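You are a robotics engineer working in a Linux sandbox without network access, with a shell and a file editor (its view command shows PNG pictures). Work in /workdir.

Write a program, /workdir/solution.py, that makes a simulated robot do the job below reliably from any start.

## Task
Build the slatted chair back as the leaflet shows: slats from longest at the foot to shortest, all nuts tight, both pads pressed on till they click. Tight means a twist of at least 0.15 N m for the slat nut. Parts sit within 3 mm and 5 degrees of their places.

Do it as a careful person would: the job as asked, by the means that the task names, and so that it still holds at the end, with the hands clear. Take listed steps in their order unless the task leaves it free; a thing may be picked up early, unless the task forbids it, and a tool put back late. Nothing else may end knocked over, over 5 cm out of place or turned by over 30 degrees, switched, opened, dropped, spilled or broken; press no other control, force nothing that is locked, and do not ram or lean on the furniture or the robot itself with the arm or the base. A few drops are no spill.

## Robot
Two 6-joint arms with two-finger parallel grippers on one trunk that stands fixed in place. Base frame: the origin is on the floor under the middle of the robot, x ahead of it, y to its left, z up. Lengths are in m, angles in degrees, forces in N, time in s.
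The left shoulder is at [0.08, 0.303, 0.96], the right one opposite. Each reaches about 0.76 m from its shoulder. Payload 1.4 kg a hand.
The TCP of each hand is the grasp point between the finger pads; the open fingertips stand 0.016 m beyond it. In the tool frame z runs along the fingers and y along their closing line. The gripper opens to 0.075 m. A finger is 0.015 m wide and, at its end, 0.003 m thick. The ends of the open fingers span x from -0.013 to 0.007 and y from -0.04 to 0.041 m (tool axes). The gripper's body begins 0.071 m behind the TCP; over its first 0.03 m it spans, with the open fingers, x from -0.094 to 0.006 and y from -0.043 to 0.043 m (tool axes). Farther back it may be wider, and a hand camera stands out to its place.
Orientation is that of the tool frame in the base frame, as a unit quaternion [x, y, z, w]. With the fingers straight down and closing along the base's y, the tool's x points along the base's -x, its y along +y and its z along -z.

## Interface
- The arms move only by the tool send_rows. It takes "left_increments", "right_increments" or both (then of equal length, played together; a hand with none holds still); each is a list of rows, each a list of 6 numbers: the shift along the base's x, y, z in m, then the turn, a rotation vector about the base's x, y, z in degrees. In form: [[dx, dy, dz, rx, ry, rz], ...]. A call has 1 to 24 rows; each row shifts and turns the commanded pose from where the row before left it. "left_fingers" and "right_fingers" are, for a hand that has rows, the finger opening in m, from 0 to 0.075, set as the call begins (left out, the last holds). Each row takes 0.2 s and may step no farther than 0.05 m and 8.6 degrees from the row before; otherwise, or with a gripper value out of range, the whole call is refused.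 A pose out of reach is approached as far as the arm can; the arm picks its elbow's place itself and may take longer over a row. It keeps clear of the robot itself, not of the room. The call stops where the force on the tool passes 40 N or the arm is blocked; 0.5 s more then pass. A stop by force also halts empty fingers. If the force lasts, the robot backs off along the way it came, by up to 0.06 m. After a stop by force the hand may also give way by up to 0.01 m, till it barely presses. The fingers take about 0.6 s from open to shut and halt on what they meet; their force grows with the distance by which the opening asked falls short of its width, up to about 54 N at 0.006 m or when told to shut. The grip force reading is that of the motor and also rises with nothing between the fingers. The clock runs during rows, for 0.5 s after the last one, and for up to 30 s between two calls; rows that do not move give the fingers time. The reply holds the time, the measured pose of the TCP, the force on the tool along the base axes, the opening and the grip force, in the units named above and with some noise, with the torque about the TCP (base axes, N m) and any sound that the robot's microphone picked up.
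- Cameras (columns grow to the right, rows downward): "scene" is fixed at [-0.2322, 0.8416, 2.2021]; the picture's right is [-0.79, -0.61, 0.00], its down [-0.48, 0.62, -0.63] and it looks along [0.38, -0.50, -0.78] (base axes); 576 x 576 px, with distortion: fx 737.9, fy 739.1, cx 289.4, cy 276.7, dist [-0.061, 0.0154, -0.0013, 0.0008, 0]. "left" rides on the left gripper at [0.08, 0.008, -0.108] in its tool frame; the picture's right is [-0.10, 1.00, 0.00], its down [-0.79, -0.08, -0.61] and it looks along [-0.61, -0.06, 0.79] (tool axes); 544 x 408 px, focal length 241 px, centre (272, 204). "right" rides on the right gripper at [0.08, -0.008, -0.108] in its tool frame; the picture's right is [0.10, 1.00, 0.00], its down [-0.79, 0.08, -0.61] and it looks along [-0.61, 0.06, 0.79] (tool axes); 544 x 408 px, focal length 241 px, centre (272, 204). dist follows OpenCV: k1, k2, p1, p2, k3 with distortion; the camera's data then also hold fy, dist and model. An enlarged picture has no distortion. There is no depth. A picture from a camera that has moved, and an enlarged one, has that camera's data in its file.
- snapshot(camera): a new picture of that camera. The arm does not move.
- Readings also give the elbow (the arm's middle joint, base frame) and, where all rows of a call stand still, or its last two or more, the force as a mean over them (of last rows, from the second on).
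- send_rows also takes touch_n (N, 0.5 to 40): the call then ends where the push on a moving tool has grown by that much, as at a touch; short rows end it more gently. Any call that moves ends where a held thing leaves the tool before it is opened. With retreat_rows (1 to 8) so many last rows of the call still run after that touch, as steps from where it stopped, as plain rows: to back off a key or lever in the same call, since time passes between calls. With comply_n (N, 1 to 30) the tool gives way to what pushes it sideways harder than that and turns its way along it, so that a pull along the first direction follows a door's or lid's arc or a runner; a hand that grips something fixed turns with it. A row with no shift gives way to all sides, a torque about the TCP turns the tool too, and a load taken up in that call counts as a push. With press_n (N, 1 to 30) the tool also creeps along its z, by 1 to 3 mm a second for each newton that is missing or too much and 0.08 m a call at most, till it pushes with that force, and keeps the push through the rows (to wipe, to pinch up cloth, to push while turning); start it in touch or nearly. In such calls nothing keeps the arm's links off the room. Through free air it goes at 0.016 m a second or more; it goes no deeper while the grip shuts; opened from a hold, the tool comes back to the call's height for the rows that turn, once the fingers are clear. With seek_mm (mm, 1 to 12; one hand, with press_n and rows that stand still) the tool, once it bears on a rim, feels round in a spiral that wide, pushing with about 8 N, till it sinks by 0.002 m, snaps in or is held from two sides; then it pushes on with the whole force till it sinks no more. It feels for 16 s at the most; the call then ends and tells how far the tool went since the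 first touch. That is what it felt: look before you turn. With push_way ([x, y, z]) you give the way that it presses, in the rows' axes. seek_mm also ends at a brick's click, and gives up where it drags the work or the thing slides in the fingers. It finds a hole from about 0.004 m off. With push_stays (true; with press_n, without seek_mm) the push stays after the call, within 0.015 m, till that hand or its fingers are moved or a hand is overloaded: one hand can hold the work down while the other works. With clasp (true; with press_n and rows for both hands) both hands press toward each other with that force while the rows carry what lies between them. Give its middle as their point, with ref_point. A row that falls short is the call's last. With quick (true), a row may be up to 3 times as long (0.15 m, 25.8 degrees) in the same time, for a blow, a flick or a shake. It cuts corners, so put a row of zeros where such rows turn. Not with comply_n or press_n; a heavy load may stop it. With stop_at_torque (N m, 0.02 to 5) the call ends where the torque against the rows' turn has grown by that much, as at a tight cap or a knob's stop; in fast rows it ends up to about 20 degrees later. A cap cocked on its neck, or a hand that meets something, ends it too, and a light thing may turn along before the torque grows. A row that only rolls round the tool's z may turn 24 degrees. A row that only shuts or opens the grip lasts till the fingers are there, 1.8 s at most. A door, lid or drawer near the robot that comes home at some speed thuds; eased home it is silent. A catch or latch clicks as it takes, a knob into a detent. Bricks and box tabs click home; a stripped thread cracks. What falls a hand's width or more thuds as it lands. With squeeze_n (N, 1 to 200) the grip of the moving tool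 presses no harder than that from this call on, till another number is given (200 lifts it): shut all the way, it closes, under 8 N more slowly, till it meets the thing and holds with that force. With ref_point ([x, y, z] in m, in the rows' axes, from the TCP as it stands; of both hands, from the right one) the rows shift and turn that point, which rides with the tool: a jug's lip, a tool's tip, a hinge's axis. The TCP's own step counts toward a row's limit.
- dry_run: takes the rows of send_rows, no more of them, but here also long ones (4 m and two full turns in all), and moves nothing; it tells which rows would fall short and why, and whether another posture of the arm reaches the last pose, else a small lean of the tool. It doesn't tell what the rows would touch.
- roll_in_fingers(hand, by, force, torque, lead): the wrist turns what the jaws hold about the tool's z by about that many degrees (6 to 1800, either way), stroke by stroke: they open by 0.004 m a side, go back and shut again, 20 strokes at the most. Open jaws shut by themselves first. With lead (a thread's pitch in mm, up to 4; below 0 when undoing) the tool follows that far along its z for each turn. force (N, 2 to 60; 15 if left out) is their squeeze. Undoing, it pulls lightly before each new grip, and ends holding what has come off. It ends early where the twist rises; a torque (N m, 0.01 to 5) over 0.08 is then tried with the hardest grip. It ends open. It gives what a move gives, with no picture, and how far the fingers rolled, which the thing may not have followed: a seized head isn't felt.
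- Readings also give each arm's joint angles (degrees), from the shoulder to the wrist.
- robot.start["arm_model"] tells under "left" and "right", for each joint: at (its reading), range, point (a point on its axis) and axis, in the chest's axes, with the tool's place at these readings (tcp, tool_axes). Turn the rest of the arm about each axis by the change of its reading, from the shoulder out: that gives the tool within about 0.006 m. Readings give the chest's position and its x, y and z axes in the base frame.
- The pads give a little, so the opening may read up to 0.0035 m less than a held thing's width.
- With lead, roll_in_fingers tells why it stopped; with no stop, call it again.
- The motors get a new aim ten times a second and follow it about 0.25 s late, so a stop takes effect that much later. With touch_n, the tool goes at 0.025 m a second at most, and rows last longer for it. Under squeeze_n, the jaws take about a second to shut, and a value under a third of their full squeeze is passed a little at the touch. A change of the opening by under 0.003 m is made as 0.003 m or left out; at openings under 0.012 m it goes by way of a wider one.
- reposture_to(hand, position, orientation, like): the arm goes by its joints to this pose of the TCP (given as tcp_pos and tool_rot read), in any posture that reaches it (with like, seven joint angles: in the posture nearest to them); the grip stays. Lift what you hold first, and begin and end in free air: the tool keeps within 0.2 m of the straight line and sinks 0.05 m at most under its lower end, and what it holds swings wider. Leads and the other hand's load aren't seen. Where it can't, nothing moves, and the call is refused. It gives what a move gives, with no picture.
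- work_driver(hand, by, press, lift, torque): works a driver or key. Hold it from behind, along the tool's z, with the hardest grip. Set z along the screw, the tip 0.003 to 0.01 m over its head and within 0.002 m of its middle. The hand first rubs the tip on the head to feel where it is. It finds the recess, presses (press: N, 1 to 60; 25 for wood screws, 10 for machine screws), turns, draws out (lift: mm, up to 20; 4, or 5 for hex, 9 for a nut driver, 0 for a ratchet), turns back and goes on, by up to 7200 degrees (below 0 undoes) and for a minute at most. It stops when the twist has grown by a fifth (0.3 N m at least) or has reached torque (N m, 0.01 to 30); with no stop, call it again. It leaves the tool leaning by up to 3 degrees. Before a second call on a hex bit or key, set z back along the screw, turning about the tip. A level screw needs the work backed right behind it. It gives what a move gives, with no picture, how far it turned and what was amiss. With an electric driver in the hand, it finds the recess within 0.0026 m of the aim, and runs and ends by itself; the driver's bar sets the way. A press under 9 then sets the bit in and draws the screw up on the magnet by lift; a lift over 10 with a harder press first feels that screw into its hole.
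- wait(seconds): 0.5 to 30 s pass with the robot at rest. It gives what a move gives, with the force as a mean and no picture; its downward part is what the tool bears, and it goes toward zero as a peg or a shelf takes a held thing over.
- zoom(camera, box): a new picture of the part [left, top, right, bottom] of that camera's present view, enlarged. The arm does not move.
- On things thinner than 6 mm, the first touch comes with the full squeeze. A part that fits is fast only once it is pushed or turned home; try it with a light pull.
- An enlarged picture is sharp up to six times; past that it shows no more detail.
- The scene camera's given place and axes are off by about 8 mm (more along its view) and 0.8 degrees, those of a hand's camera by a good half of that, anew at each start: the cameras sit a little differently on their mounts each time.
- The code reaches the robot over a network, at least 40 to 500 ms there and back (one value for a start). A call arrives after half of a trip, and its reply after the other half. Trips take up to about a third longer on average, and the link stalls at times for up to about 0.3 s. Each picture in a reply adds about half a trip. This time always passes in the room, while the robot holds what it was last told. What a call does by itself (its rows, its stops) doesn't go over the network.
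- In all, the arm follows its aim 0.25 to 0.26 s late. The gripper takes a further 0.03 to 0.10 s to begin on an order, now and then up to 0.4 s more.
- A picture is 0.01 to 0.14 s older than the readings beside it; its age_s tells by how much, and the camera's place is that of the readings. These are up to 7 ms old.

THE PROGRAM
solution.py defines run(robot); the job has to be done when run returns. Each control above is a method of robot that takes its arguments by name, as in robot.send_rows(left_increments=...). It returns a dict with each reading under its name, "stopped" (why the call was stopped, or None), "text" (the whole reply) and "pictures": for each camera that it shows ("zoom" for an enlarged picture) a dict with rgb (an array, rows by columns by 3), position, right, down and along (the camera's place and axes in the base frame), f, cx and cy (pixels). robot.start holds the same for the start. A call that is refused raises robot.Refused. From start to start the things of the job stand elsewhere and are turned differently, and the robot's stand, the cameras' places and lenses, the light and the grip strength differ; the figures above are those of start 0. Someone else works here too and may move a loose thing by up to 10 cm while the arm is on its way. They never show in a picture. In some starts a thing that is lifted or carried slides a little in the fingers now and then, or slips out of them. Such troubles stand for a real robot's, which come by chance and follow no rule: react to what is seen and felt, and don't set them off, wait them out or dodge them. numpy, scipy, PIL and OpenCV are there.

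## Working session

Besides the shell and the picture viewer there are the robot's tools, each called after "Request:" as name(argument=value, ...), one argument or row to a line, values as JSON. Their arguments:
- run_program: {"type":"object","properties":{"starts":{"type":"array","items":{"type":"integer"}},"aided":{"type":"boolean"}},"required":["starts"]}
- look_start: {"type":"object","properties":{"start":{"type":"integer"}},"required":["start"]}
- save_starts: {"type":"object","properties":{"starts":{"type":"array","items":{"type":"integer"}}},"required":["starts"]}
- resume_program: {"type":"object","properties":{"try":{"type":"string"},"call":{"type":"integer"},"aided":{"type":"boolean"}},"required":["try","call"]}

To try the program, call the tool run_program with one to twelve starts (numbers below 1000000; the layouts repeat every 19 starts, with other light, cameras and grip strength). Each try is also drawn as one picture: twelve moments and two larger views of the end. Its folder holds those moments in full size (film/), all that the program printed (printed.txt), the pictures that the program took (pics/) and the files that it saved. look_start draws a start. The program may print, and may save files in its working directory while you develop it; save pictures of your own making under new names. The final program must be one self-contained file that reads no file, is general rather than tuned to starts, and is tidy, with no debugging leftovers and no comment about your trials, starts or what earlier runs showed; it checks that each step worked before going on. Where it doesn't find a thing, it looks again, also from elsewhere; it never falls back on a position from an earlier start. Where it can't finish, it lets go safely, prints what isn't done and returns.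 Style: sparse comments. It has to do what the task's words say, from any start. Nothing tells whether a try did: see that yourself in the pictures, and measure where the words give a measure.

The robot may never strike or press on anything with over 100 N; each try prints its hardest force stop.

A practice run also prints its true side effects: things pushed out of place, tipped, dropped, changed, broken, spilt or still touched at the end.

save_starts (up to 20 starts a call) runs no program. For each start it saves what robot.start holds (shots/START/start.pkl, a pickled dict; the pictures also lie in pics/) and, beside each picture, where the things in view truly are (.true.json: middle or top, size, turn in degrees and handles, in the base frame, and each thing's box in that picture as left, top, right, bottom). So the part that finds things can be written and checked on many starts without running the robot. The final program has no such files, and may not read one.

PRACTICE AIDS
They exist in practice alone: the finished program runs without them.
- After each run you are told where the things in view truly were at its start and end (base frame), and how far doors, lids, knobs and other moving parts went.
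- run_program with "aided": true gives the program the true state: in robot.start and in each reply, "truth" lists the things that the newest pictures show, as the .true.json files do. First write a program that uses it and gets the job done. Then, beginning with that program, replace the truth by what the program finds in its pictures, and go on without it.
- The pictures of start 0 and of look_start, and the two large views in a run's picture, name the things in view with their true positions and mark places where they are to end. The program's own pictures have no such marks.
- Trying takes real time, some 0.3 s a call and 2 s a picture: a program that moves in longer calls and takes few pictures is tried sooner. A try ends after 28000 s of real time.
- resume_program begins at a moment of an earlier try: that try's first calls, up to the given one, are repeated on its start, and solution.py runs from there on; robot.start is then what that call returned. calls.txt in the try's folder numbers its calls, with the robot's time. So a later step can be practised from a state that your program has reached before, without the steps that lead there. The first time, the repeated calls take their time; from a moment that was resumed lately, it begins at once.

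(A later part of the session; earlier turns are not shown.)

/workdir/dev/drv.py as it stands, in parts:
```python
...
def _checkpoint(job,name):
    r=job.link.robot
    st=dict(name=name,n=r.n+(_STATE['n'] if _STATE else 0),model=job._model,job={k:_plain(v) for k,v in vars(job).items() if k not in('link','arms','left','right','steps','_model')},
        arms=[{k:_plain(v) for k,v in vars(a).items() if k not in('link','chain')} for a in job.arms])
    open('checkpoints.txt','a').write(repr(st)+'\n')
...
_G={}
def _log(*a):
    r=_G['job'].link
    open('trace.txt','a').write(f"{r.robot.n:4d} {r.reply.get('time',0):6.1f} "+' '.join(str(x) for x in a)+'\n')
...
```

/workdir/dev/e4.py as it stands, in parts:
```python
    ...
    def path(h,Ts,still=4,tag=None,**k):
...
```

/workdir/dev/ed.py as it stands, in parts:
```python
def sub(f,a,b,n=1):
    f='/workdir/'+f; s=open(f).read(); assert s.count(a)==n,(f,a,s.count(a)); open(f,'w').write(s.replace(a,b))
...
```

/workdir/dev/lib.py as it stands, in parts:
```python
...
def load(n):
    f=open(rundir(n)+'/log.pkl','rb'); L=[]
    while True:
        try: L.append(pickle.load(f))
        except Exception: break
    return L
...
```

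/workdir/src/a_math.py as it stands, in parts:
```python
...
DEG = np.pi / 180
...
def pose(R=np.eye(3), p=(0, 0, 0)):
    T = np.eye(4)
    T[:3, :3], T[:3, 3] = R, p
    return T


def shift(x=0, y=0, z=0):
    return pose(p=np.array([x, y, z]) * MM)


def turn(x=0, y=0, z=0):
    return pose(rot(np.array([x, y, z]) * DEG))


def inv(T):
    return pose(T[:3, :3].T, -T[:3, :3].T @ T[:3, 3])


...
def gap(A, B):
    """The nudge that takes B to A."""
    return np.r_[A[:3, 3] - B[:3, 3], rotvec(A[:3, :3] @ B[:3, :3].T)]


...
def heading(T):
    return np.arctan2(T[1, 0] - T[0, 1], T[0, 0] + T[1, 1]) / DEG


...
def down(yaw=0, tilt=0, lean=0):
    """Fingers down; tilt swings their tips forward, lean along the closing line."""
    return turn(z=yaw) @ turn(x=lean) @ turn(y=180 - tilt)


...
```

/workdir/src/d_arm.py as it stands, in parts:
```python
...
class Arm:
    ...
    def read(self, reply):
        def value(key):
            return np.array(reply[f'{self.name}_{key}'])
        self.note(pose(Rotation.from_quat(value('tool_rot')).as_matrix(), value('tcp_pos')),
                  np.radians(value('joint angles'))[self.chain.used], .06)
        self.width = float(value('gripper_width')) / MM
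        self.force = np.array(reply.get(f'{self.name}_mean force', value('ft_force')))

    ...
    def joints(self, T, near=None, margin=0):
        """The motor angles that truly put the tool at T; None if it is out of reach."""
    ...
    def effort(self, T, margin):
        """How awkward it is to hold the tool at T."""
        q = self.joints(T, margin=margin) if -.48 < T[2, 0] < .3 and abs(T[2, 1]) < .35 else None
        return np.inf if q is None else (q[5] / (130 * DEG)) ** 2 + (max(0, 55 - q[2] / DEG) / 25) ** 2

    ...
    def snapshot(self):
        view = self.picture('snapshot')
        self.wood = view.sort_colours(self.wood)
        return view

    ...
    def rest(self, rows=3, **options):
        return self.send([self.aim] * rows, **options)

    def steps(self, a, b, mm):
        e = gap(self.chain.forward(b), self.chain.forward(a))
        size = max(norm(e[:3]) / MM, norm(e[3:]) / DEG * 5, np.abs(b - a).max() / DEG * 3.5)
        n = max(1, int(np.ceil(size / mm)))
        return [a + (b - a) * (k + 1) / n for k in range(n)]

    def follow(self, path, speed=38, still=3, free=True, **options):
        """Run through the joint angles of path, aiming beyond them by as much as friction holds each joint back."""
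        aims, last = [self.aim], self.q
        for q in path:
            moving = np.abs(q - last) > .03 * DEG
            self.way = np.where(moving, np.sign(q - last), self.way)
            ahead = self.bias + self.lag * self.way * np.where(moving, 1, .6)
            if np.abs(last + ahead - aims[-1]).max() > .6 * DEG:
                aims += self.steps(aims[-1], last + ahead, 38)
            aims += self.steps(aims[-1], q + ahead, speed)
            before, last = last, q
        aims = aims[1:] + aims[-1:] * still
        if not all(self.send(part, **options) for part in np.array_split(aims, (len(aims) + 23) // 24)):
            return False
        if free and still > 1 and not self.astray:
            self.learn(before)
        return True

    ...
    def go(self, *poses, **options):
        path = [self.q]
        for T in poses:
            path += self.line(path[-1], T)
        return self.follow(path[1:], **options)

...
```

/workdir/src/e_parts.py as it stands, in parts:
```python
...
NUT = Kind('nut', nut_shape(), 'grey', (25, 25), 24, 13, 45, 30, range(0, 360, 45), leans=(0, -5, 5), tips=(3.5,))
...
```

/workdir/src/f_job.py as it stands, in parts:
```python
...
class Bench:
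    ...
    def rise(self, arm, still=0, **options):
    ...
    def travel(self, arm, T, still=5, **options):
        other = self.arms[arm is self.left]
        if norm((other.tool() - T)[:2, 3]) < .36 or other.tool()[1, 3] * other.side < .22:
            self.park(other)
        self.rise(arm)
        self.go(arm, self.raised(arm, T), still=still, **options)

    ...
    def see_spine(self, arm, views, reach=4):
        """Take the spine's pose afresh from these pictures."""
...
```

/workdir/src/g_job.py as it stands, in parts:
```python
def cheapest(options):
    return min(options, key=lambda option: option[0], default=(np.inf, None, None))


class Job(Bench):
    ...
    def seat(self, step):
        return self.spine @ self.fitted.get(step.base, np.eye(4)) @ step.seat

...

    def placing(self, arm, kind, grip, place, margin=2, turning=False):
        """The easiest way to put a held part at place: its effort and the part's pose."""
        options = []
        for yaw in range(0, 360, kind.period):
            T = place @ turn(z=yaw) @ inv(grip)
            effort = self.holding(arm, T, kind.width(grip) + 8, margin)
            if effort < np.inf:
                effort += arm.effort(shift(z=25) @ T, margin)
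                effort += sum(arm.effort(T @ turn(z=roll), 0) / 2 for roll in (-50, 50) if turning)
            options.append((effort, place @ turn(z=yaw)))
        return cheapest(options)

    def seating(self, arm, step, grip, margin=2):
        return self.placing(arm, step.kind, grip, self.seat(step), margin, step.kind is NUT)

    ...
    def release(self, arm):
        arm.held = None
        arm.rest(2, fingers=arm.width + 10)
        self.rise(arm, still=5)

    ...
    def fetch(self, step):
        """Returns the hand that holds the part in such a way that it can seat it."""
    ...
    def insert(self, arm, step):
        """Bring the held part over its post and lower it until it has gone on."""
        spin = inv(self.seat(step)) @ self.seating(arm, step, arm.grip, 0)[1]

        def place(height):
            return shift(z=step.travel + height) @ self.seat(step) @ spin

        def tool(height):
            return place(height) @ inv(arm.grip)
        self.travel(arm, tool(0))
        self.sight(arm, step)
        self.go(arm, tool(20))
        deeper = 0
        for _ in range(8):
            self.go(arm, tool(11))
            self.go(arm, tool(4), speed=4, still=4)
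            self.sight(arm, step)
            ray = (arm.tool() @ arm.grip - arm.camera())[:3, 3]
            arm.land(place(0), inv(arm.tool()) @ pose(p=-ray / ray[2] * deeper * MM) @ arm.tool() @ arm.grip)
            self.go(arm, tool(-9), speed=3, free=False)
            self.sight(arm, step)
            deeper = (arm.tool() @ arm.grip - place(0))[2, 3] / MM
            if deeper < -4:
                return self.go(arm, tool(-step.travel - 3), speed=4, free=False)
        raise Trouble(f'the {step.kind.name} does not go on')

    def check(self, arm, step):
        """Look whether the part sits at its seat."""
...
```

```bash
cd /workdir; cat dev/rec.py dev/drv.py dev/build.py dev/e7.py dev/e14.py dev/tr.sh dev/rp.py dev/lib.py
```

```text
import pickle as _pickle
class Rec:
    """development recorder: logs every call"""
    def __init__(s, robot):
        s._r=robot; s.start=robot.start; s.Refused=robot.Refused; s.n=0; s.last=robot.start
        s._f=open('log.pkl','wb'); s._dump('start',{},robot.start)
    def _dump(s,name,k,r):
        r={**r,'pictures':{c:{a:b for a,b in p.items() if a!='rgb'} for c,p in (r.get('pictures') or {}).items()}}
        _pickle.dump((name,k,r),s._f); s._f.flush()
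    def __getattr__(s,name):
        fn=getattr(s._r,name)
        def call(**k):
            r=fn(**k); s.n+=1; s.last=r; s._dump(name,k,r)
            return r
        return call
import functools as _ft, traceback as _tb
np.set_printoptions(precision=2,suppress=True,linewidth=200)
_UN=np.repeat([MM,DEG],3)
_STATE=None
def _plain(x):
    if isinstance(x,np.ndarray): return ('np',x.tolist())
    if isinstance(x,Kind): return ('kind',x.name)
    if isinstance(x,Step): return ('step',x.name)
    if isinstance(x,dict): return ('dict',[(_plain(k),_plain(v)) for k,v in x.items()])
    if isinstance(x,(list,set)): return (type(x).__name__,[_plain(v) for v in x])
    if isinstance(x,np.generic): return x.item()
    return x
def _back(x,job):
    if not isinstance(x,tuple): return x
    t,v=x
    if t=='np': return np.array(v)
    if t=='kind': return next(k for k in [BUFFER,NUT,PAD,SPINE,*SLATS] if k.name==v)
    if t=='step': return next(s for s in job.steps if s.name==v)
    if t=='dict': return {_back(a,job):_back(b,job) for a,b in v}
    return (list if t=='list' else set)(_back(a,job) for a in v)
def _checkpoint(job,name):
    r=job.link.robot
    st=dict(name=name,n=r.n+(_STATE['n'] if _STATE else 0),model=job._model,job={k:_plain(v) for k,v in vars(job).items() if k not in('link','arms','left','right','steps','_model')},
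        arms=[{k:_plain(v) for k,v in vars(a).items() if k not in('link','chain')} for a in job.arms])
    open('checkpoints.txt','a').write(repr(st)+'\n')
def _make(robot):
    if _STATE: robot.start={**robot.start,**_STATE['model']}
    job=Job(robot); job._model={k:robot.start[k] for k in('arm_model','chest position')}
    if _STATE:
        for k,v in _STATE['job'].items(): setattr(job,k,_back(v,job))
        for a,d in zip(job.arms,_STATE['arms']):
            for k,v in d.items(): setattr(a,k,_back(v,job))
    _G['job']=job
    return job
_G={}
def _log(*a):
    r=_G['job'].link
    open('trace.txt','a').write(f"{r.robot.n:4d} {r.reply.get('time',0):6.1f} "+' '.join(str(x) for x in a)+'\n')
def _wrap(cls,name,after=None,before=None):
    fn=getattr(cls,name)
    @_ft.wraps(fn)
    def w(self,*a,**k):
        if before: before(self,*a,**k)
        try: out=fn(self,*a,**k)
        except Trouble as t:
            if not getattr(t,'told',0): _log('TROUBLE in',name,':',t); t.told=1
            raise
        if after: after(self,out,*a,**k)
        return out
    setattr(cls,name,w)
def _p(T): return f"{T[:3,3]/MM} yaw {heading(T):.1f} slope {slope(T):.1f}"
def _hooks():
    def b(j,step): _log('=====',step.name); _checkpoint(j,step.name)
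    _wrap(Job,'mount',before=b)
    _wrap(Job,'pull_spine',before=lambda j:_checkpoint(j,'pull'),after=lambda j,o:_log('pulled',_p(j.spine)))
    _wrap(Job,'calibrate',after=lambda j,o:_log('calibrated',_p(j.spine),[gap(a.eye,a.mount)/_UN for a in j.arms]))
    _wrap(Job,'plan',after=lambda j,o,step,T,v:_log('plan',_p(T),'cost %.1f'%o[0],o[1] and (o[1].name,'tool yaw %.0f tilt %.0f lean %.0f'%(heading(T@inv(o[2])@turn(y=180)),-np.arcsin((T@inv(o[2]))[2,0])/DEG,np.arcsin((T@inv(o[2]))[2,1])/DEG))))
    _wrap(Job,'grasp',after=lambda j,o,arm,kind,tool,w:_log('grasp',arm.name,'miss',gap(arm.tool(),tool)/_UN,'width',arm.width))
    def g0(j,arm,views): _G['g']=arm.grip
    _wrap(Job,'see_grip',before=g0,after=lambda j,o,arm,views:_log('grip change',gap(arm.grip,_G['g'])/_UN,'score %.2f'%_G['best']))
    def s0(j,*a): _G['s']=j.spine
    _wrap(Job,'see_spine',before=s0,after=lambda j,o,*a:_log('spine change',gap(j.spine,_G['s'])/_UN,'score %.2f n %d'%(_G['fit'].score,_G['fit'].count)))
    def l0(a,T,g,*r): _G.update(T=T,lg=g,n0=a.link.robot.n); _log('land from',gap(a.tool()@g,T)/_UN)
    _wrap(Arm,'land',before=l0,after=lambda a,o,T,g,*r:_log('landed   ',gap(a.tool()@g,T)/_UN,'pulses',a.link.robot.n-_G['n0']-1,a.force))
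    def sg(j,o,arm,step): _log('sight: part at',gap(arm.tool()@arm.grip,shift(z=step.travel)@j.seat(step))[:5]/_UN[:5])
    _wrap(Job,'sight',after=sg)
    def go(j,o,arm,*poses,**k):
        if k.get('free') is False: _log('pushed: miss',gap(arm.tool(),poses[-1])/_UN,'force',arm.force)
    _wrap(Job,'go',after=go)
    _wrap(Job,'relay',before=lambda j,arm,step:_log('relay',arm.name))
    _wrap(Job,'insert',before=lambda j,arm,step:(_log('insert',arm.name),_checkpoint(j,'insert '+step.name)))
    _wrap(Job,'check',after=lambda j,o,arm,step:_log('checked',gap(j.spine@j.fitted[step],j.seat(step))/_UN))
    for n in('pick','fetch','search_spine'): _wrap(Job,n)
    global fit,recognise
    f0,r0=fit,recognise
    def fit(*a,**k):
        f=_G['fit']=f0(*a,**k)
        _G['best']=max(f.score,_G.get('best',0) if _G.get('views') is a[0] and _G.get('shape') is a[1] else 0); _G['views'],_G['shape']=a[:2]
        return f
    def recognise(views,kind,T,*a,**k):
        f=r0(views,kind,T,*a,**k)
        _log('recognise',kind.name,f'{f.score:.2f} n {f.count} {_p(f.T)} moved {gap(f.T,T)/_UN}' if f else f"none at {_p(T)} best {_G['best']:.2f}")
        return f
_hooks()
def _guard(fn):
    def run(robot):
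        job=_make(robot if hasattr(type(robot),'reply') else Rec(robot))
        try: fn(job)
        except Exception as e:
            _log(_tb.format_exc()); print('FAILED',repr(e))
    return run
"""build.py main.py [run checkpoint-name] -> solution.py"""
import sys,glob
src=''.join(open(f).read() for f in sorted(glob.glob('/workdir/src/*.py')))+open('/workdir/dev/rec.py').read()+open('/workdir/dev/drv.py').read()
if len(sys.argv)>2:
    a,b=sys.argv[2].split('_'); d=glob.glob(f'/workdir/runs/{int(a):03d}_*start{b}')[0]
    st=[s for l in open(d+'/checkpoints.txt') for s in [eval(l,{'inf':1e999})] if s['name']==sys.argv[3]][int(sys.argv[4]) if len(sys.argv)>4 else 0]
    src+=f'_STATE={st!r}\n'; print('resume',d.split('/')[-1],'call',st['n'])
src+=open(sys.argv[1]).read()
compile(src,'solution.py','exec'); open('/workdir/solution.py','w').write(src)
@_guard
def run(job):
    if job.spine is None: job.calibrate()
    if not hasattr(job,'origin'): job.pull_spine()
    for step in job.steps[:8]:
        if step not in job.fitted: job.mount(step)
def _extra(r): return [l[:60] for l in r['text'].split('\n') if not l.startswith(('left','chest','right_','time','right joints'))]
def _nut(r): return [(t['centre'][2],t['yaw']) for t in r.get('truth',[]) if ('nut' in t['name'] and t['centre'][1]>-.27) or 'spine' in t['name']]
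@_guard
def run(job):
    step=job.steps[8]; arm=next(a for a in job.arms if a.held)
    job.go(arm,arm.tool(),free=False); job.release(arm); arm=job.left
    height=7.5
    def tool(yaw,dz=0): return pose(p=job.seat(step)[:3,3])@shift(z=height+4+dz)@down(yaw)@shift(z=-16)
    ys=np.arange(45,-136,-15); hi=ys[0]
    job.travel(arm,tool(hi),fingers=41); job.see_spine(arm,[arm.snapshot()])
    job.go(arm,tool(hi,18)); job.go(arm,tool(hi),speed=8); over=0
    for k in range(18):
        if k==11: _checkpoint(job,'near')
        arm.rest(1,fingers=0,squeeze_n=200); w=arm.width
        path=[arm.joints(tool(y)) for y in ys[1:]]
        for part in ([path] if k<11 else np.array_split(path,12)):
            ok=arm.follow(part,speed=38 if k<11 else 16,still=1,free=False,stop_at_torque=.5); r=job.link.reply
            _log('fwd',k,'w',w,'miss',(gap(arm.tool(),arm.tool(part[-1]))/_UN)[[0,1,2,5]],'lag5 %.1f'%((arm.aim-arm.q)[5]/DEG),'F',arm.force,'T',r['left_torque'][2],_extra(r),_nut(r))
            if not ok or r['left_torque'][2]>.2: over=1; break
        if over: break
        height-=.5
        arm.rest(1,fingers=41)
        arm.follow([arm.joints(tool(y)) for y in ys[-2::-1]],still=1,free=False)
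        _log('  back miss',gap(arm.tool(),tool(hi))/_UN)
        if k%4==3: job.see_spine(arm,[arm.snapshot()])
    _checkpoint(job,'stopped'); y0=heading(arm.tool()@turn(y=180))
    for k in range(1,14):
        arm.follow([arm.joints(tool(y0-2.5*k))],still=2,free=False); r=job.link.reply
        _log('more',k,'yaw %.1f'%heading(arm.tool()@turn(y=180)),'lag5 %.1f'%((arm.aim-arm.q)[5]/DEG),'F',arm.force,'T',r['left_torque'][2],_extra(r),_nut(r))
        if abs(r['left_torque'][2])>1.2: break
    arm.rest(1,fingers=41); job.rise(arm); arm.snapshot(); _log('RESULT',_nut(job.link.robot.last))
#!/bin/bash
# tr.sh run_start [extra pattern to hide]
f=$(ls -d /workdir/runs/$(printf %03d ${1%_*})_start${1#*_})/trace.txt
grep -v "grip change\|spine change\|^  \+File\|^    \+[a-z~^]\|land from\|^$${2:+\|$2}" $f | cut -c1-150
"""rp.py run calls(1-3,7) [scale cols]: replays a run with its own program and draws the last fits on the pictures of those calls"""
import sys,runpy
exec(open('/workdir/dev/lib.py').read())
run_=sys.argv[1]; want=[k for part in sys.argv[2].split(',') for k in range(int(part.split('-')[0]),int(part.split('-')[-1])+1)]; last=max(want); scale=float(sys.argv[3]) if len(sys.argv)>3 else 1; cols=int(sys.argv[4]) if len(sys.argv)>4 else 2
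r=Replay(run_,last+1); G={}; src=open(rundir(run_)+'/solution.py').read(); os.chdir('/workdir/tmp'); open('trace.txt','w')
exec(compile(src,'program.py','exec'),G)
views=[]; pic=G['Arm'].picture
def picture(a,*x,**k):
    v=pic(a,*x,**k); v.n=r.n; v.fits={}
    if r.n in want: views.append(v)
    return v
G['Arm'].picture=picture
f0=G['fit']
def fit_(vs,shape,T,prior,others=(),*a):
    f=f0(vs,shape,T,prior,others,*a)
    for v in vs:
        if f.score>v.fits.get(id(shape),(0,))[0]: v.fits[id(shape)]=(f.score,shape,f.T,others)
    return f
G['fit']=fit_
try: G['run'](r)
except End as e: print(e)
ims=[]
for v in views:
    im=cv2.resize(v.rgb.astype(np.uint8),None,fx=scale,fy=scale,interpolation=cv2.INTER_AREA if scale<1 else cv2.INTER_CUBIC)
    im=(255*(im/255)**.75).astype(np.uint8)
    for k,(s,sh,T,o) in enumerate(v.fits.values()):
        for p in ((v.edges(sh,T,o)[1]+.5)*scale-.5).round().astype(int): im[p[1],p[0]:p[0]+2]=[(255,0,0),(255,255,0),(0,255,0)][k%3]
    cv2.putText(im,f'{v.n} '+' '.join('%.2f'%f[0] for f in v.fits.values()),(4,14),0,.5,(255,0,255),1); ims.append(im)
if ims: save(ims,cols)
"""offline helpers on the current src"""
import sys,glob,pickle,os,time
sys.path.insert(0,'/workdir/dev')
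for _f in sorted(glob.glob('/workdir/src/*.py')): exec(compile(open(_f).read(),_f,'exec'))
np.set_printoptions(precision=2,suppress=True,linewidth=190)
UN=np.repeat([MM,DEG],3)
def rundir(n):
    if isinstance(n,str) and '_' in n:
        a,b=n.split('_'); return f'/workdir/runs/{int(a):03d}_start{b}'
    return sorted(glob.glob(f'/workdir/runs/{int(n):03d}_*'))[0]
def load(n):
    f=open(rundir(n)+'/log.pkl','rb'); L=[]
    while True:
        try: L.append(pickle.load(f))
        except Exception: break
    return L
def withrgb(n,i,r):
    out={}
    for c,p in (r.get('pictures') or {}).items():
        out[c]=p if 'rgb' in p else {**p,'rgb':cv2.imread(f'{rundir(n)}/pics/{i:03d}_{c}.png')[...,::-1]}
    return {**r,'pictures':out}
def draw(view,items,others=(),scale=1,mask=True):
    im=view.rgb.copy()
    if mask: im[view.mask>0]=im[view.mask>0]*.6+[0,0,60]
    im=cv2.resize(im.astype(np.uint8),None,fx=scale,fy=scale,interpolation=cv2.INTER_CUBIC)
    for k,(sh,T) in enumerate(items):
        i,uv,n,_=view.edges(sh,T,others)
        for p in ((uv+.5)*scale-.5).round().astype(int): im[p[1],p[0]:p[0]+2]=[(255,0,0),(255,255,0),(0,255,0)][k%3]
    return im
def save(ims,cols=2,name='/workdir/tmp/a.png'):
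    h=max(i.shape[0] for i in ims);w=max(i.shape[1] for i in ims)
    M=np.zeros((h*((len(ims)+cols-1)//cols),w*cols,3),np.uint8)
    for k,i in enumerate(ims): M[k//cols*h:k//cols*h+i.shape[0],k%cols*w:k%cols*w+i.shape[1]]=i
    cv2.imwrite(name,M[...,::-1])
class End(BaseException): pass
class Replay:
    """plays a logged run back to the program"""
    class Refused(Exception): pass
    def __init__(s,n,upto=10**9):
        s.L=load(n); s.n=0; s.upto=upto; d=rundir(n)+'/pics/'
        files=sorted((f for f in os.listdir(d) if f.endswith('.png') and not f.startswith('000_')),key=lambda f:int(f.split('_')[0]))
        calls=[i for i,(name,k,r) in enumerate(s.L) if i and r.get('pictures')]
        s.files={i:d+f for i,f in zip(calls,files[len(files)-len(calls):])}
        s.start=s.last=s.L[0][2]
    def reply(s,i):
        r=s.L[i][2]
        if i in s.files: r={**r,'pictures':{c:{**p,'rgb':cv2.imread(s.files[i])[...,::-1]} for c,p in r['pictures'].items()}}
        return r
    def __getattr__(s,name):
        def call(**k):
            if s.n+1>=min(len(s.L),s.upto+1): raise End('log ends')
            if s.L[s.n+1][0]!=name: raise End(f'call {s.n+1}: logged {s.L[s.n+1][0]}, asked {name}')
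            s.n+=1; s.last=s.reply(s.n); return s.last
        return call
def collect(run,names,upto=10**9):
    """replays a run with its own program; returns (call, method, job state, args) snapshots taken after the named Job methods"""
    import copy
    r=Replay(run,upto); G={}; src=open(rundir(run)+'/solution.py').read(); cwd=os.getcwd(); os.chdir('/workdir/tmp'); open('trace.txt','w'); out=[]
    exec(compile(src,'program.py','exec'),G)
    def hook(name):
        fn=getattr(G['Job'],name)
        def w(j,*a,**k):
            o=fn(j,*a,**k); arm=a[0] if a and hasattr(a[0],'tool') else None
            out.append(dict(n=r.n,name=name,args=a,spine=j.spine,table=j.table,tool=arm and arm.tool(),grip=arm and arm.grip,held=arm and arm.held and arm.held.name,fitted={s.name:T for s,T in j.fitted.items()}))
            return o
        setattr(G['Job'],name,w)
    for n in names: hook(n)
    try: G['run'](r)
    except End: pass
    os.chdir(cwd)
    def conv(v):
        u=View.__new__(View); u.__dict__.update({k:x for k,x in vars(v).items() if k!='colour'}); return u
    for o in out: o['views']=[conv(v) for a in o['args'] if isinstance(a,list) for v in a]; del o['args']
    return out
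```

```bash
cd /workdir; ls runs/024_start12 runs/024_start12/film | head -50; tail -40 runs/024_start12/trace.txt | cut -c1-260; tail -22 runs/024_start12/calls.txt | cut -c1-250
```

```text
runs/024_start12:
calls.txt
checkpoints.txt
film
film.png
log.pkl
pics
printed.txt
solution.py
trace.txt

runs/024_start12/film:
00_666s.png
01_702s.png
02_702s.png
03_741s.png
04_741s.png
05_783s.png
06_783s.png
07_825s.png
08_825s.png
09_871s.png
10_871s.png
11_906s.png
  46  786.9   back miss [-3.   -0.75 -2.94 -0.02  0.55 -1.33]
  49  795.2 fwd 6 w 23.900000000000002 miss [-0.5   0.75 -3.14  0.99] lag5 -1.5 F [-0.8 -0.8  0.9] T 0.03 [] [(0.764, -91.0), (0.786, -157.0)]
  52  803.3   back miss [-3.12 -2.61 -1.66  0.17  0.62 -1.31]
  55  812.2 fwd 7 w 23.099999999999998 miss [-0.15  1.46 -2.5   0.66] lag5 -1.3 F [ 1.3 -1.6 -0.5] T 0.05 [] [(0.764, -91.0), (0.785, 24.0)]
  58  820.3   back miss [-3.79 -2.66 -3.07 -0.12  0.74 -1.09]
  59  820.3 spine change [ 0.21  0.06 -0.29  0.23  0.1  -0.04] score 0.71 n 237
  62  829.0 fwd 8 w 23.4 miss [ 0.58  2.51 -3.61  0.96] lag5 -1.5 F [0.4 0.4 0.1] T 0.03 [] [(0.764, -91.0), (0.785, -155.0)]
  65  837.0   back miss [-3.26 -3.31 -2.29 -0.16  0.78 -1.25]
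  68  846.3 fwd 9 w 23.099999999999998 miss [ 1.04  2.27 -2.79  0.58] lag5 -1.1 F [ 1.4 -2.2 -0.3] T 0.01 [] [(0.764, -91.0), (0.784, 25.0)]
  71  854.4   back miss [-4.44 -2.97 -2.1  -0.26  0.68 -1.44]
  74  863.4 fwd 10 w 23.4 miss [ 0.98  2.14 -2.52  0.43] lag5 -0.9 F [ 2.  -1.9 -0.4] T 0.04 [] [(0.764, -91.0), (0.784, -155.0)]
  77  871.2   back miss [-4.4  -3.88 -2.19 -0.16  0.85 -1.44]
  79  874.8 fwd 11 w 23.099999999999998 miss [-5.25 -1.27 -2.95  0.13] lag5 -1.0 F [-3.  -0.8 -0.7] T 0.05 [] [(0.764, -91.0), (0.784, -170.0)]
  80  876.9 fwd 11 w 23.099999999999998 miss [-5.52 -0.33 -3.    0.4 ] lag5 -1.2 F [-2.7 -1.2  0.5] T 0.04 [] [(0.764, -91.0), (0.784, 175.0)]
  81  879.4 fwd 11 w 23.099999999999998 miss [-6.72  0.59 -2.86  0.51] lag5 -1.4 F [-3.3  0.3 -0.5] T 0.07 [] [(0.764, -91.0), (0.784, 160.0)]
  82  881.4 fwd 11 w 23.099999999999998 miss [-5.62  2.07 -2.82  0.28] lag5 -1.0 F [-4.7  3.3  0.4] T 0.04 [] [(0.764, -91.0), (0.784, 144.0)]
  83  883.4 fwd 11 w 23.099999999999998 miss [-5.25  2.93 -1.77  0.46] lag5 -1.2 F [-3.6  2.1 -0.9] T 0.01 [] [(0.764, -91.0), (0.784, 129.0)]
  84  885.4 fwd 11 w 23.099999999999998 miss [-5.32  3.33 -3.08  0.52] lag5 -1.3 F [-4.6  3.1 -0.2] T 0.05 [] [(0.764, -91.0), (0.784, 114.0)]
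  85  887.4 fwd 11 w 23.099999999999998 miss [-4.06  3.8  -2.08  0.84] lag5 -1.5 F [ 0.5 -0.6  1. ] T 0.08 [] [(0.764, -91.0), (0.784, 100.0)]
  86  889.5 fwd 11 w 23.099999999999998 miss [-2.92  4.38 -1.87  0.75] lag5 -1.4 F [ 1.  -1.   0.7] T 0.07 [] [(0.764, -91.0), (0.784, 85.0)]
  87  891.5 fwd 11 w 23.099999999999998 miss [-1.45  4.68 -2.25  0.56] lag5 -1.0 F [ 1.2 -2.8  0.4] T 0.07 [] [(0.764, -91.0), (0.783, 69.0)]
  88  893.3 fwd 11 w 23.099999999999998 miss [-0.27  4.4  -2.37  0.57] lag5 -1.0 F [ 1.6 -1.9  0.2] T 0.06 [] [(0.764, -91.0), (0.783, 54.0)]
  89  895.3 fwd 11 w 23.099999999999998 miss [ 1.16  3.76 -2.56  1.06] lag5 -1.4 F [ 2.1 -2.7 -0.5] T 0.11 [] [(0.764, -91.0), (0.783, 40.0)]
  90  897.5 fwd 11 w 23.099999999999998 miss [ 2.2   2.96 -2.61  1.28] lag5 -1.7 F [ 2.4 -2.7  0.1] T 0.2 [] [(0.764, -91.0), (0.783, 25.0)]
  93  905.6   back miss [ 0.92 -0.66 -5.77  0.54 -0.95 -4.27]
  94  905.6 TROUBLE in see_spine : the spine is not where it was
  94  905.6 Traceback (most recent call last):
  File "solution.py", line 1414, in run
    try: fn(job)
         ~~^^^^^
  File "solution.py", line 1443, in run
    if k%4==3: job.see_spine(arm,[arm.snapshot()])
               ~~~~~~~~~~~~~^^^^^^^^^^^^^^^^^^^^^^
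  File "solution.py", line 1370, in w
    try: out=fn(self,*a,**k)
             ~~^^^^^^^^^^^^^
  File "solution.py", line 1049, in see_spine
    raise Trouble('the spine is not where it was')
<run_path>.Trouble: the spine is not where it was

514 859.6 s send_rows
515 863.4 s send_rows
516 864.2 s send_rows
517 867.8 s send_rows
518 871.2 s send_rows
519 872.3 s send_rows
520 874.8 s send_rows
521 876.9 s send_rows
522 879.4 s send_rows
523 881.4 s send_rows
524 883.4 s send_rows
525 885.4 s send_rows
526 887.4 s send_rows
527 889.5 s send_rows
528 891.5 s send_rows
529 893.3 s send_rows
530 895.3 s send_rows
531 897.5 s send_rows
532 898.6 s send_rows
533 902.2 s send_rows
534 905.6 s send_rows
535 905.7 s snapshot
```

```bash
cd /workdir; cat > tmp/q.py <<'E'
exec(open('dev/lib.py').read())
L=load('24_12')
for i in range(88,95):
    n,k,r=L[i]
    print(i,n,{a:(len(b) if isinstance(b,list) else b) for a,b in k.items()})
    if 'left_tcp_pos' in r: print('   ',r['time'],r['left_tcp_pos'],r['left_gripper_width'],r['left_gripper_force'],r['left_ft_force'],r['left_torque'],[(t['name'][:6],t['centre'],t['yaw']) for t in r.get('truth',[]) if ('nut' in t['name'] and t['centre'][1]>-.27) or 'spine' in t['name']])
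print(L[91][2]['text'])
E
python3 tmp/q.py; ls runs/024_start12/pics | tail -3
```

```text
88 send_rows {'left_increments': 6, 'stop_at_torque': 0.5}
    893.3 [0.3345, 0.0127, 0.7956] 0.0231 55.4 [1.6, -1.9, 0.2] [0.15, -0.04, 0.06] [('backre', [0.337, -0.072, 0.764], -91.0), ('slat n', [0.339, 0.017, 0.783], 54.0)]
89 send_rows {'left_increments': 7, 'stop_at_torque': 0.5}
    895.3 [0.3358, 0.0122, 0.7958] 0.0231 54.9 [2.1, -2.7, -0.5] [0.14, 0.05, 0.11] [('backre', [0.337, -0.072, 0.764], -91.0), ('slat n', [0.339, 0.017, 0.783], 40.0)]
90 send_rows {'left_increments': 8, 'stop_at_torque': 0.5}
    897.5 [0.3369, 0.0115, 0.7962] 0.0231 54.8 [2.4, -2.7, 0.1] [0.3, 0.14, 0.2] [('backre', [0.337, -0.072, 0.764], -91.0), ('slat n', [0.339, 0.017, 0.783], 25.0)]
91 send_rows {'left_increments': 1, 'left_fingers': 0.041}
    898.6 [0.3381, 0.0086, 0.7969] 0.0411 0.1 [1.2, -1.2, -0.1] [0.03, -0.01, 0.05] [('backre', [0.337, -0.072, 0.764], -91.0), ('slat n', [0.339, 0.017, 0.783], 25.0)]
92 send_rows {'left_increments': 15}
    902.2 [0.3356, 0.0045, 0.7995] 0.0411 0.0 [0.8, 1.1, -0.1] [-0.01, 0.05, 0.0] [('backre', [0.337, -0.072, 0.764], -91.0), ('slat n', [0.339, 0.017, 0.783], 25.0)]
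93 send_rows {'left_increments': 14}
    905.6 [0.3384, 0.0087, 0.7927] 0.0442 27.8 [4.2, -0.5, -1.4] [0.01, -0.04, -0.41] [('backre', [0.381, -0.062, 0.764], -66.0), ('slat n', [0.345, 0.02, 0.783], 49.0)]
94 snapshot {'camera': 'left'}
time: 898.6
left_tcp_pos: [0.3381, 0.0086, 0.7969]
left_tool_rot: [0.917, 0.398, -0.004, 0.035]
left_ft_force: [1.2, -1.2, -0.1]
left_mean force: [1.71, -1.23, -0.16]
left_torque: [0.03, -0.01, 0.05]
left_gripper_width: 0.0411
left_gripper_force: 0.1
left_joint angles: [51.9, 36.7, 0.0, 98.9, 40.6, 88.6, -81.1]
left_elbow: [0.1698, 0.16, 1.1719]
right_tcp_pos: [0.2397, -0.5943, 0.868]
right_tool_rot: [0.446, 0.895, -0.026, 0.007]
right_ft_force: [0.4, -0.3, 0.1]
right_mean force: [-0.42, 0.14, -0.22]
right_torque: [-0.03, 0.01, -0.03]
right_gripper_width: 0.0351
right_gripper_force: 0.0
right_joint angles: [-57.0, 27.5, 0.0, 95.9, 54.5, 92.2, -4.2]
right_elbow: [0.137, -0.4191, 1.1939]
left joints allow a turn about the tool's z of: [30.0, -210.0]
chest position: [0.0002, -0.0, 0.9601]
chest axes: [[1.0, 0.0, 0.0], [0.0, 1.0, 0.0], [0.0, 0.0, 1.0]]
557_left.png
594_left.json
594_left.png
```

View /workdir/runs/024_start12/film/11_906s.png

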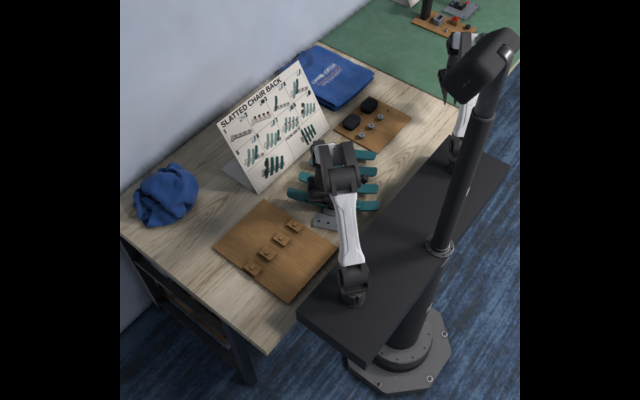

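```bash
cd /workdir; for d in runs/*; do n=$(wc -l < $d/calls.txt 2>/dev/null); echo "$d calls=$n $(tail -1 $d/calls.txt | cut -d' ' -f2) $(stat -c %y $d/solution.py | cut -c6-19) -> $(stat -c %y $d/film.png | cut -c12-19)"; done; dev/tr.sh 20_12 | grep "=====" ; dev/tr.sh 18_12 | grep "====="; dev/tr.sh 13_12 | grep "=====\|calib\|pulled"
```

```text
runs/002_start0 calls=10 5.8 12-27 21:15:35 -> 00:00:00
runs/003_start0 calls=89 101.7 12-27 21:17:47 -> 00:00:00
runs/004_start0 calls=205 343.9 12-27 21:21:23 -> 00:00:00
runs/004_start12 calls=205 257.0 12-27 21:21:23 -> 00:00:00
runs/005_start12 calls=461 577.2 12-27 21:42:29 -> 00:00:00
runs/006_start12 calls=26 79.2 12-27 22:02:22 -> 00:00:00
runs/007_start12 calls=26 79.2 12-27 22:05:35 -> 00:00:00
runs/008_start12 calls=68 182.0 12-27 22:07:11 -> 00:00:00
runs/009_start12 calls=214 367.4 12-27 22:14:00 -> 00:00:00
runs/010_start12 calls=53 129.3 12-27 22:34:43 -> 00:00:00
runs/010_start6 calls=51 155.6 12-27 22:34:43 -> 00:00:00
runs/011_start12 calls=34 90.4 12-27 22:47:22 -> 00:00:00
runs/011_start6 calls=16 46.3 12-27 22:47:22 -> 00:00:00
runs/012_start1 calls=150 10.2 12-27 22:55:14 -> 00:00:00
runs/013_start12 calls=155 274.8 12-27 22:55:53 -> 00:00:00
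runs/013_start6 calls=128 291.5 12-27 22:55:53 -> 00:00:00
runs/014_start1 calls=702 54.9 12-27 23:01:35 -> 00:00:00
runs/015_start12 calls=225 444.8 12-27 23:06:16 -> 00:00:00
runs/016_start12 calls=201 306.9 12-27 23:37:25 -> 00:00:00
runs/017_start12 calls=271 401.9 12-27 23:44:34 -> 00:00:00
runs/018_start12 calls=352 528.6 12-27 23:52:26 -> 00:00:00
runs/019_start12 calls=379 593.3 12-28 00:04:46 -> 00:00:00
runs/020_start12 calls=469 698.6 12-28 00:11:26 -> 00:00:00
runs/021_start12 calls=499 757.5 12-28 00:17:51 -> 00:00:00
runs/022_start12 calls=450 859.8 12-28 00:22:50 -> 00:00:00
runs/023_start12 calls=474 723.4 12-28 00:28:38 -> 00:00:00
runs/024_start12 calls=535 905.7 12-28 00:31:18 -> 00:00:00
   0  593.3 ===== short slat
   0  185.8 ===== buffer 2
  52  248.1 ===== buffer 3
  99  307.6 ===== buffer 4
 136  354.1 ===== extra long slat
 179  417.4 ===== long slat
 219  471.9 ===== medium slat
  52  126.9 calibrated [370.19 -74.37 744.55] yaw -90.4 slope 0.0 [array([-3.16, -2.66,  2.37, -0.13, -1.14,  0.13]), array([-0.09,  2.2 ,  6.01,  0.6
  64  148.9 pulled [310.11 -74.59 745.82] yaw -91.2 slope 0.3
  64  148.9 ===== buffer 1
  91  185.5 ===== buffer 2
```

```bash
cd /workdir; for d in runs/004* runs/010* runs/013* runs/014* runs/02[0-4]*; do echo "$d $(stat -c %y $d/solution.py | cut -c12-19) $(stat -c %y $d/log.pkl | cut -c12-19) $(stat -c %y $d/calls.txt | cut -c12-19) $(stat -c %y $d | cut -c12-19) $(stat -c %z $d/film.png | cut -c12-19)"; done; tail -3 runs/024_start12/printed.txt; python3 - <<'E'
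exec(open('/workdir/dev/lib.py').read())
L=load('4_12'); m=L[0][2]['arm_model']; print(m['left']['range'],m['right']['range'])
E
```

```text
runs/004_start0 21:21:23 21:26:10 00:00:00 21:26:19 21:26:19
runs/004_start12 21:21:23 21:25:23 00:00:00 21:25:31 21:25:31
runs/010_start12 22:34:43 22:36:17 00:00:00 22:36:22 22:36:22
runs/010_start6 22:34:43 22:37:09 00:00:00 22:37:17 22:37:17
runs/013_start12 22:55:53 22:59:56 00:00:00 23:00:18 23:00:18
runs/013_start6 22:55:53 22:59:41 00:00:00 23:00:03 23:00:03
runs/014_start1 23:01:35 23:02:57 00:00:00 23:03:02 23:03:02
runs/020_start12 00:11:26 00:16:20 00:00:00 00:17:04 00:17:04
runs/021_start12 00:17:51 00:20:59 00:00:00 00:21:12 00:21:12
runs/022_start12 00:22:50 00:27:19 00:00:00 00:27:39 00:27:39
runs/023_start12 00:28:38 00:30:34 00:00:00 00:30:47 00:30:47
runs/024_start12 00:31:18 00:37:29 00:00:00 00:38:07 00:38:07
FAILED Trouble('the spine is not where it was')
[[-148.0, 173.0], [-88.0, 118.0], [0.0, 0.0], [2.0, 175.0], [-88.0, 88.0], [2.0, 178.0], [-118.0, 118.0]] [[-148.0, 173.0], [-88.0, 118.0], [0.0, 0.0], [2.0, 175.0], [-88.0, 88.0], [2.0, 178.0], [-118.0, 118.0]]
```

```bash
cd /workdir; cat dev/ed.py
python3 - <<'E'
exec(open('/workdir/dev/ed.py').read())
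sub('g_job','''    def placing(self, arm, kind, grip, place, margin=2, turning=False):''','''    def placing(self, arm, kind, grip, place, margin=2):''')
sub('g_job','''                effort += sum(arm.effort(T @ turn(z=roll), 0) / 2 for roll in (-50, 50) if turning)
''','')
sub('g_job','self.seat(step), margin, step.kind is NUT)','self.seat(step), margin)')
E
```

```text
def sub(f,a,b,n=1):
    f='/workdir/'+f; s=open(f).read(); assert s.count(a)==n,(f,a,s.count(a)); open(f,'w').write(s.replace(a,b))
def between(f,a,b,new):
    f='/workdir/'+f; s=open(f).read(); assert s.count(a)==1,(f,a,s.count(a)); i=s.index(a); j=s.index(b,i) if b else len(s); open(f,'w').write(s[:i]+new+s[j:])Traceback (most recent call last):
  File "<stdin>", line 2, in <module>
  File "<string>", line 2, in sub
FileNotFoundError: [Errno 2] No such file or directory: '/workdir/g_job'
```

```bash
cd /workdir; python3 - <<'E'
exec(open('/workdir/dev/ed.py').read())
g='src/g_job.py'
sub(g,'''    def placing(self, arm, kind, grip, place, margin=2, turning=False):''','''    def placing(self, arm, kind, grip, place, margin=2):''')
sub(g,'''                effort += sum(arm.effort(T @ turn(z=roll), 0) / 2 for roll in (-50, 50) if turning)
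''','')
sub(g,'self.seat(step), margin, step.kind is NUT)','self.seat(step), margin)')
sub(g,'''            if deeper < -4:
                return self.go(arm, tool(-step.travel - 3), speed=4, free=False)
''','''            if deeper < -4:
                return step.kind is NUT or self.go(arm, tool(-step.travel - 3), speed=4, free=False)
''')
sub('src/d_arm.py','''def follow(self, path, speed=38, still=3, free=True, **options):''','''def follow(self, path, speed=38, still=3, free=True, wait=0, **options):''')
sub('src/d_arm.py','''        aims, last = [self.aim], self.q
''','''        aims, last = [self.aim] * (1 + wait), self.q
''')
E
cat > dev/e15.py <<'E'
def _extra(r): return [l[:70] for l in r['text'].split('\n') if not l.startswith(('left','chest','right','time'))]
def _nut(r,p): return [(t['centre'][2],t['yaw']) for t in r.get('truth',[]) if ('nut' in t['name'] and np.hypot(t['centre'][0]-p[0]-.025,t['centre'][1]-p[1])<.03) or 'spine' in t['name']]
def thread(job,step,curve):
    height=7.5
    def tool(yaw,dz=0): return pose(p=job.seat(step)[:3,3])@shift(z=height+6+dz)@down(yaw)@shift(z=-16)
    options=[]
    for arm in job.arms:
        x,y=job.seat(step)[:2,3]-arm.chain.point[0,:2]
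        yaws=np.arctan2(y,x)/DEG+np.arange(120,-121,-8)
        for ok,run in itertools.groupby(yaws,key=lambda yaw:arm.joints(tool(yaw,12),margin=4) is not None):
            run=list(run)
            if ok: options.append((np.hypot(x,y)-min(len(run),23),arm,run))
    _,arm,ys=cheapest(options); cut=max(0,len(ys)-23); ys=ys[cut//2:][:23]; p=job.seat(step)[:3,3]
    _log('thread',arm.name,ys[0],ys[-1],[(o[1].name,len(o[2])) for o in options])
    job.travel(arm,tool(ys[0]),fingers=38); job.see_spine(arm,[arm.snapshot()])
    job.go(arm,tool(ys[0],18),still=0); job.go(arm,tool(ys[0]),speed=8)
    for k in range(18):
        _log('  start miss',gap(arm.tool(),tool(ys[0]))/_UN)
        arm.rest(1,fingers=0,squeeze_n=200); w=arm.width
        axis=pose(p=job.seat(step)[:3,3]); here=arm.tool(); path=[arm.q]
        for y in ys[1:]: path.append(arm.joints(axis@shift(z=(y-ys[0])/250)@turn(z=y-ys[0])@inv(axis)@here,path[-1]))
        ok=arm.follow(path[1:],speed=42.5,still=0,free=False,stop_at_torque=.3); r=job.link.reply
        _log('fwd',k,'w',w,'miss',(gap(arm.tool(),arm.tool(path[-1]))/_UN)[[0,1,2,5]],'lag5 %.1f'%((arm.aim-arm.q)[5]/DEG),'F',arm.force,'T',r[arm.name+'_torque'][2],_extra(r),_nut(r,p))
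        if not ok: break
        height-=.5
        end=arm.tool()
        job.go(arm,shift(z=11)@end,tool(ys[0]-25,11),tool(ys[0],9),wait=2,fingers=38,still=0,speed=110,quick=True)
        job.go(arm,tool(ys[0]),speed=6,still=2)
        _log('  back',_nut(job.link.reply,p))
        if k%4==3: job.see_spine(arm,[arm.snapshot()])
    arm.rest(3); r=job.link.reply; _log('rest T',r[arm.name+'_torque'][2],arm.force,_nut(r,p))
    arm.rest(1,fingers=38); r=job.link.reply; _log('open T',r[arm.name+'_torque'][2],arm.force,_nut(r,p))
    job.rise(arm,still=4); height=0.5
    job.see_spine(arm,[arm.snapshot()])
    if curve:
        y0=ys[5]
        job.go(arm,tool(y0,18),still=0); job.go(arm,tool(y0),speed=8); arm.rest(1,fingers=0,squeeze_n=200); here=arm.tool();axis=pose(p=job.seat(step)[:3,3])
        for k in range(1,14):
            arm.follow([arm.joints(axis@turn(z=-2*k)@inv(axis)@here)],still=2,free=False); r=job.link.reply
            _log('more',k,'yaw %.1f'%(heading(arm.tool()@inv(here))),'lag5 %.1f'%((arm.aim-arm.q)[5]/DEG),'F',arm.force,'T',r[arm.name+'_torque'][2],_extra(r),_nut(r,p))
            if _nut(r,p)[0][1]<_G.setdefault('yaw0',_nut(r,p)[0][1])-2: break
        arm.rest(1,fingers=38); job.rise(arm,still=4)
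    return arm
@_guard
def run(job):
    for k,step in enumerate(job.steps[8:12]):
        if step in job.fitted: continue
        _log('=====',step.name); _checkpoint(job,step.name)
        arm=job.fetch(step) if k or not any(a.held for a in job.arms) else next(a for a in job.arms if a.held)
        job.insert(arm,step); job.release(arm); _checkpoint(job,'thread '+step.name)
        arm=thread(job,step,k==0)
        try: job.check(arm,step)
        except Trouble: job.fitted[step]=step.seat
    _checkpoint(job,'pads')
E
python3 dev/build.py dev/e15.py 20_12 "insert nut 1"
```

```text
resume 020_start12 call 415
```

Request:
resume_program(
  try="020_start12",
  call=415,
  aided=true,
)

```text
start 12: the program ran to its end; ended at 1259 s after 324 calls; force stops 0; side effects: none; picture: runs/025_start12/film.png
truly, at the start (base frame, m): backrest spine middle [0.395, -0.072, 0.764], turned -90.0 degrees; rubber buffer middle [0.312, -0.371, 0.746], turned 12.0 degrees; extra long slat middle [0.395, 0.163, 0.778], turned -90.0 degrees; rubber buffer middle [0.346, -0.312, 0.746], turned 100.0 degrees; long slat middle [0.395, 0.373, 0.774], turned -90.0 degrees; rubber buffer middle [0.352, -0.433, 0.752], turned 17.0 degrees; medium slat middle [0.395, 0.303, 0.772], turned -90.0 degrees; rubber buffer middle [0.395, -0.503, 0.755], turned -90.0 degrees; short slat middle [0.395, 0.233, 0.769], turned -90.0 degrees; slat nut middle [0.458, -0.311, 0.762], turned -90.0 degrees; slat nut middle [0.458, -0.375, 0.762], turned -90.0 degrees; slat nut middle [0.458, -0.439, 0.762], turned -90.0 degrees; slat nut middle [0.458, -0.503, 0.762], turned -90.0 degrees; lumbar pad middle [0.532, -0.347, 0.763], turned 0.0 degrees; lumbar pad middle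 [0.532, -0.467, 0.763], turned 0.0 degrees; slat board middle [0.395, 0.268, 0.753], turned -90.0 degrees
truly, at the end (base frame, m): backrest spine middle [0.334, -0.073, 0.764], turned -92.0 degrees; rubber buffer middle [0.332, -0.144, 0.762], turned 88.0 degrees; extra long slat middle [0.337, 0.016, 0.785], turned -94.0 degrees; long slat middle [0.335, -0.064, 0.781], turned -91.0 degrees; rubber buffer middle [0.33, -0.224, 0.762], turned 89.0 degrees; medium slat middle [0.333, -0.144, 0.779], turned -92.0 degrees; rubber buffer middle [0.334, -0.064, 0.762], turned -91.0 degrees; short slat middle [0.33, -0.224, 0.776], turned -92.0 degrees; slat nut middle [0.33, -0.224, 0.789], turned -135.0 degrees; slat nut middle [0.332, -0.144, 0.783], turned -46.0 degrees; slat nut middle [0.334, -0.064, 0.787], turned -159.0 degrees; slat nut middle [0.337, 0.016, 0.783], turned 32.0 degrees; lumbar pad middle [0.532, -0.347, 0.763], turned 0.0 degrees; lumbar pad middle [0.532, -0.467, 0.763], turned 0.0 degrees; buffer board middle [0.47, -0.407, 0.751], turned -90.0 degrees; slat board middle [0.395, 0.268, 0.753], turned -90.0 degrees
FAILED Trouble('the spine is not where it was')
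```

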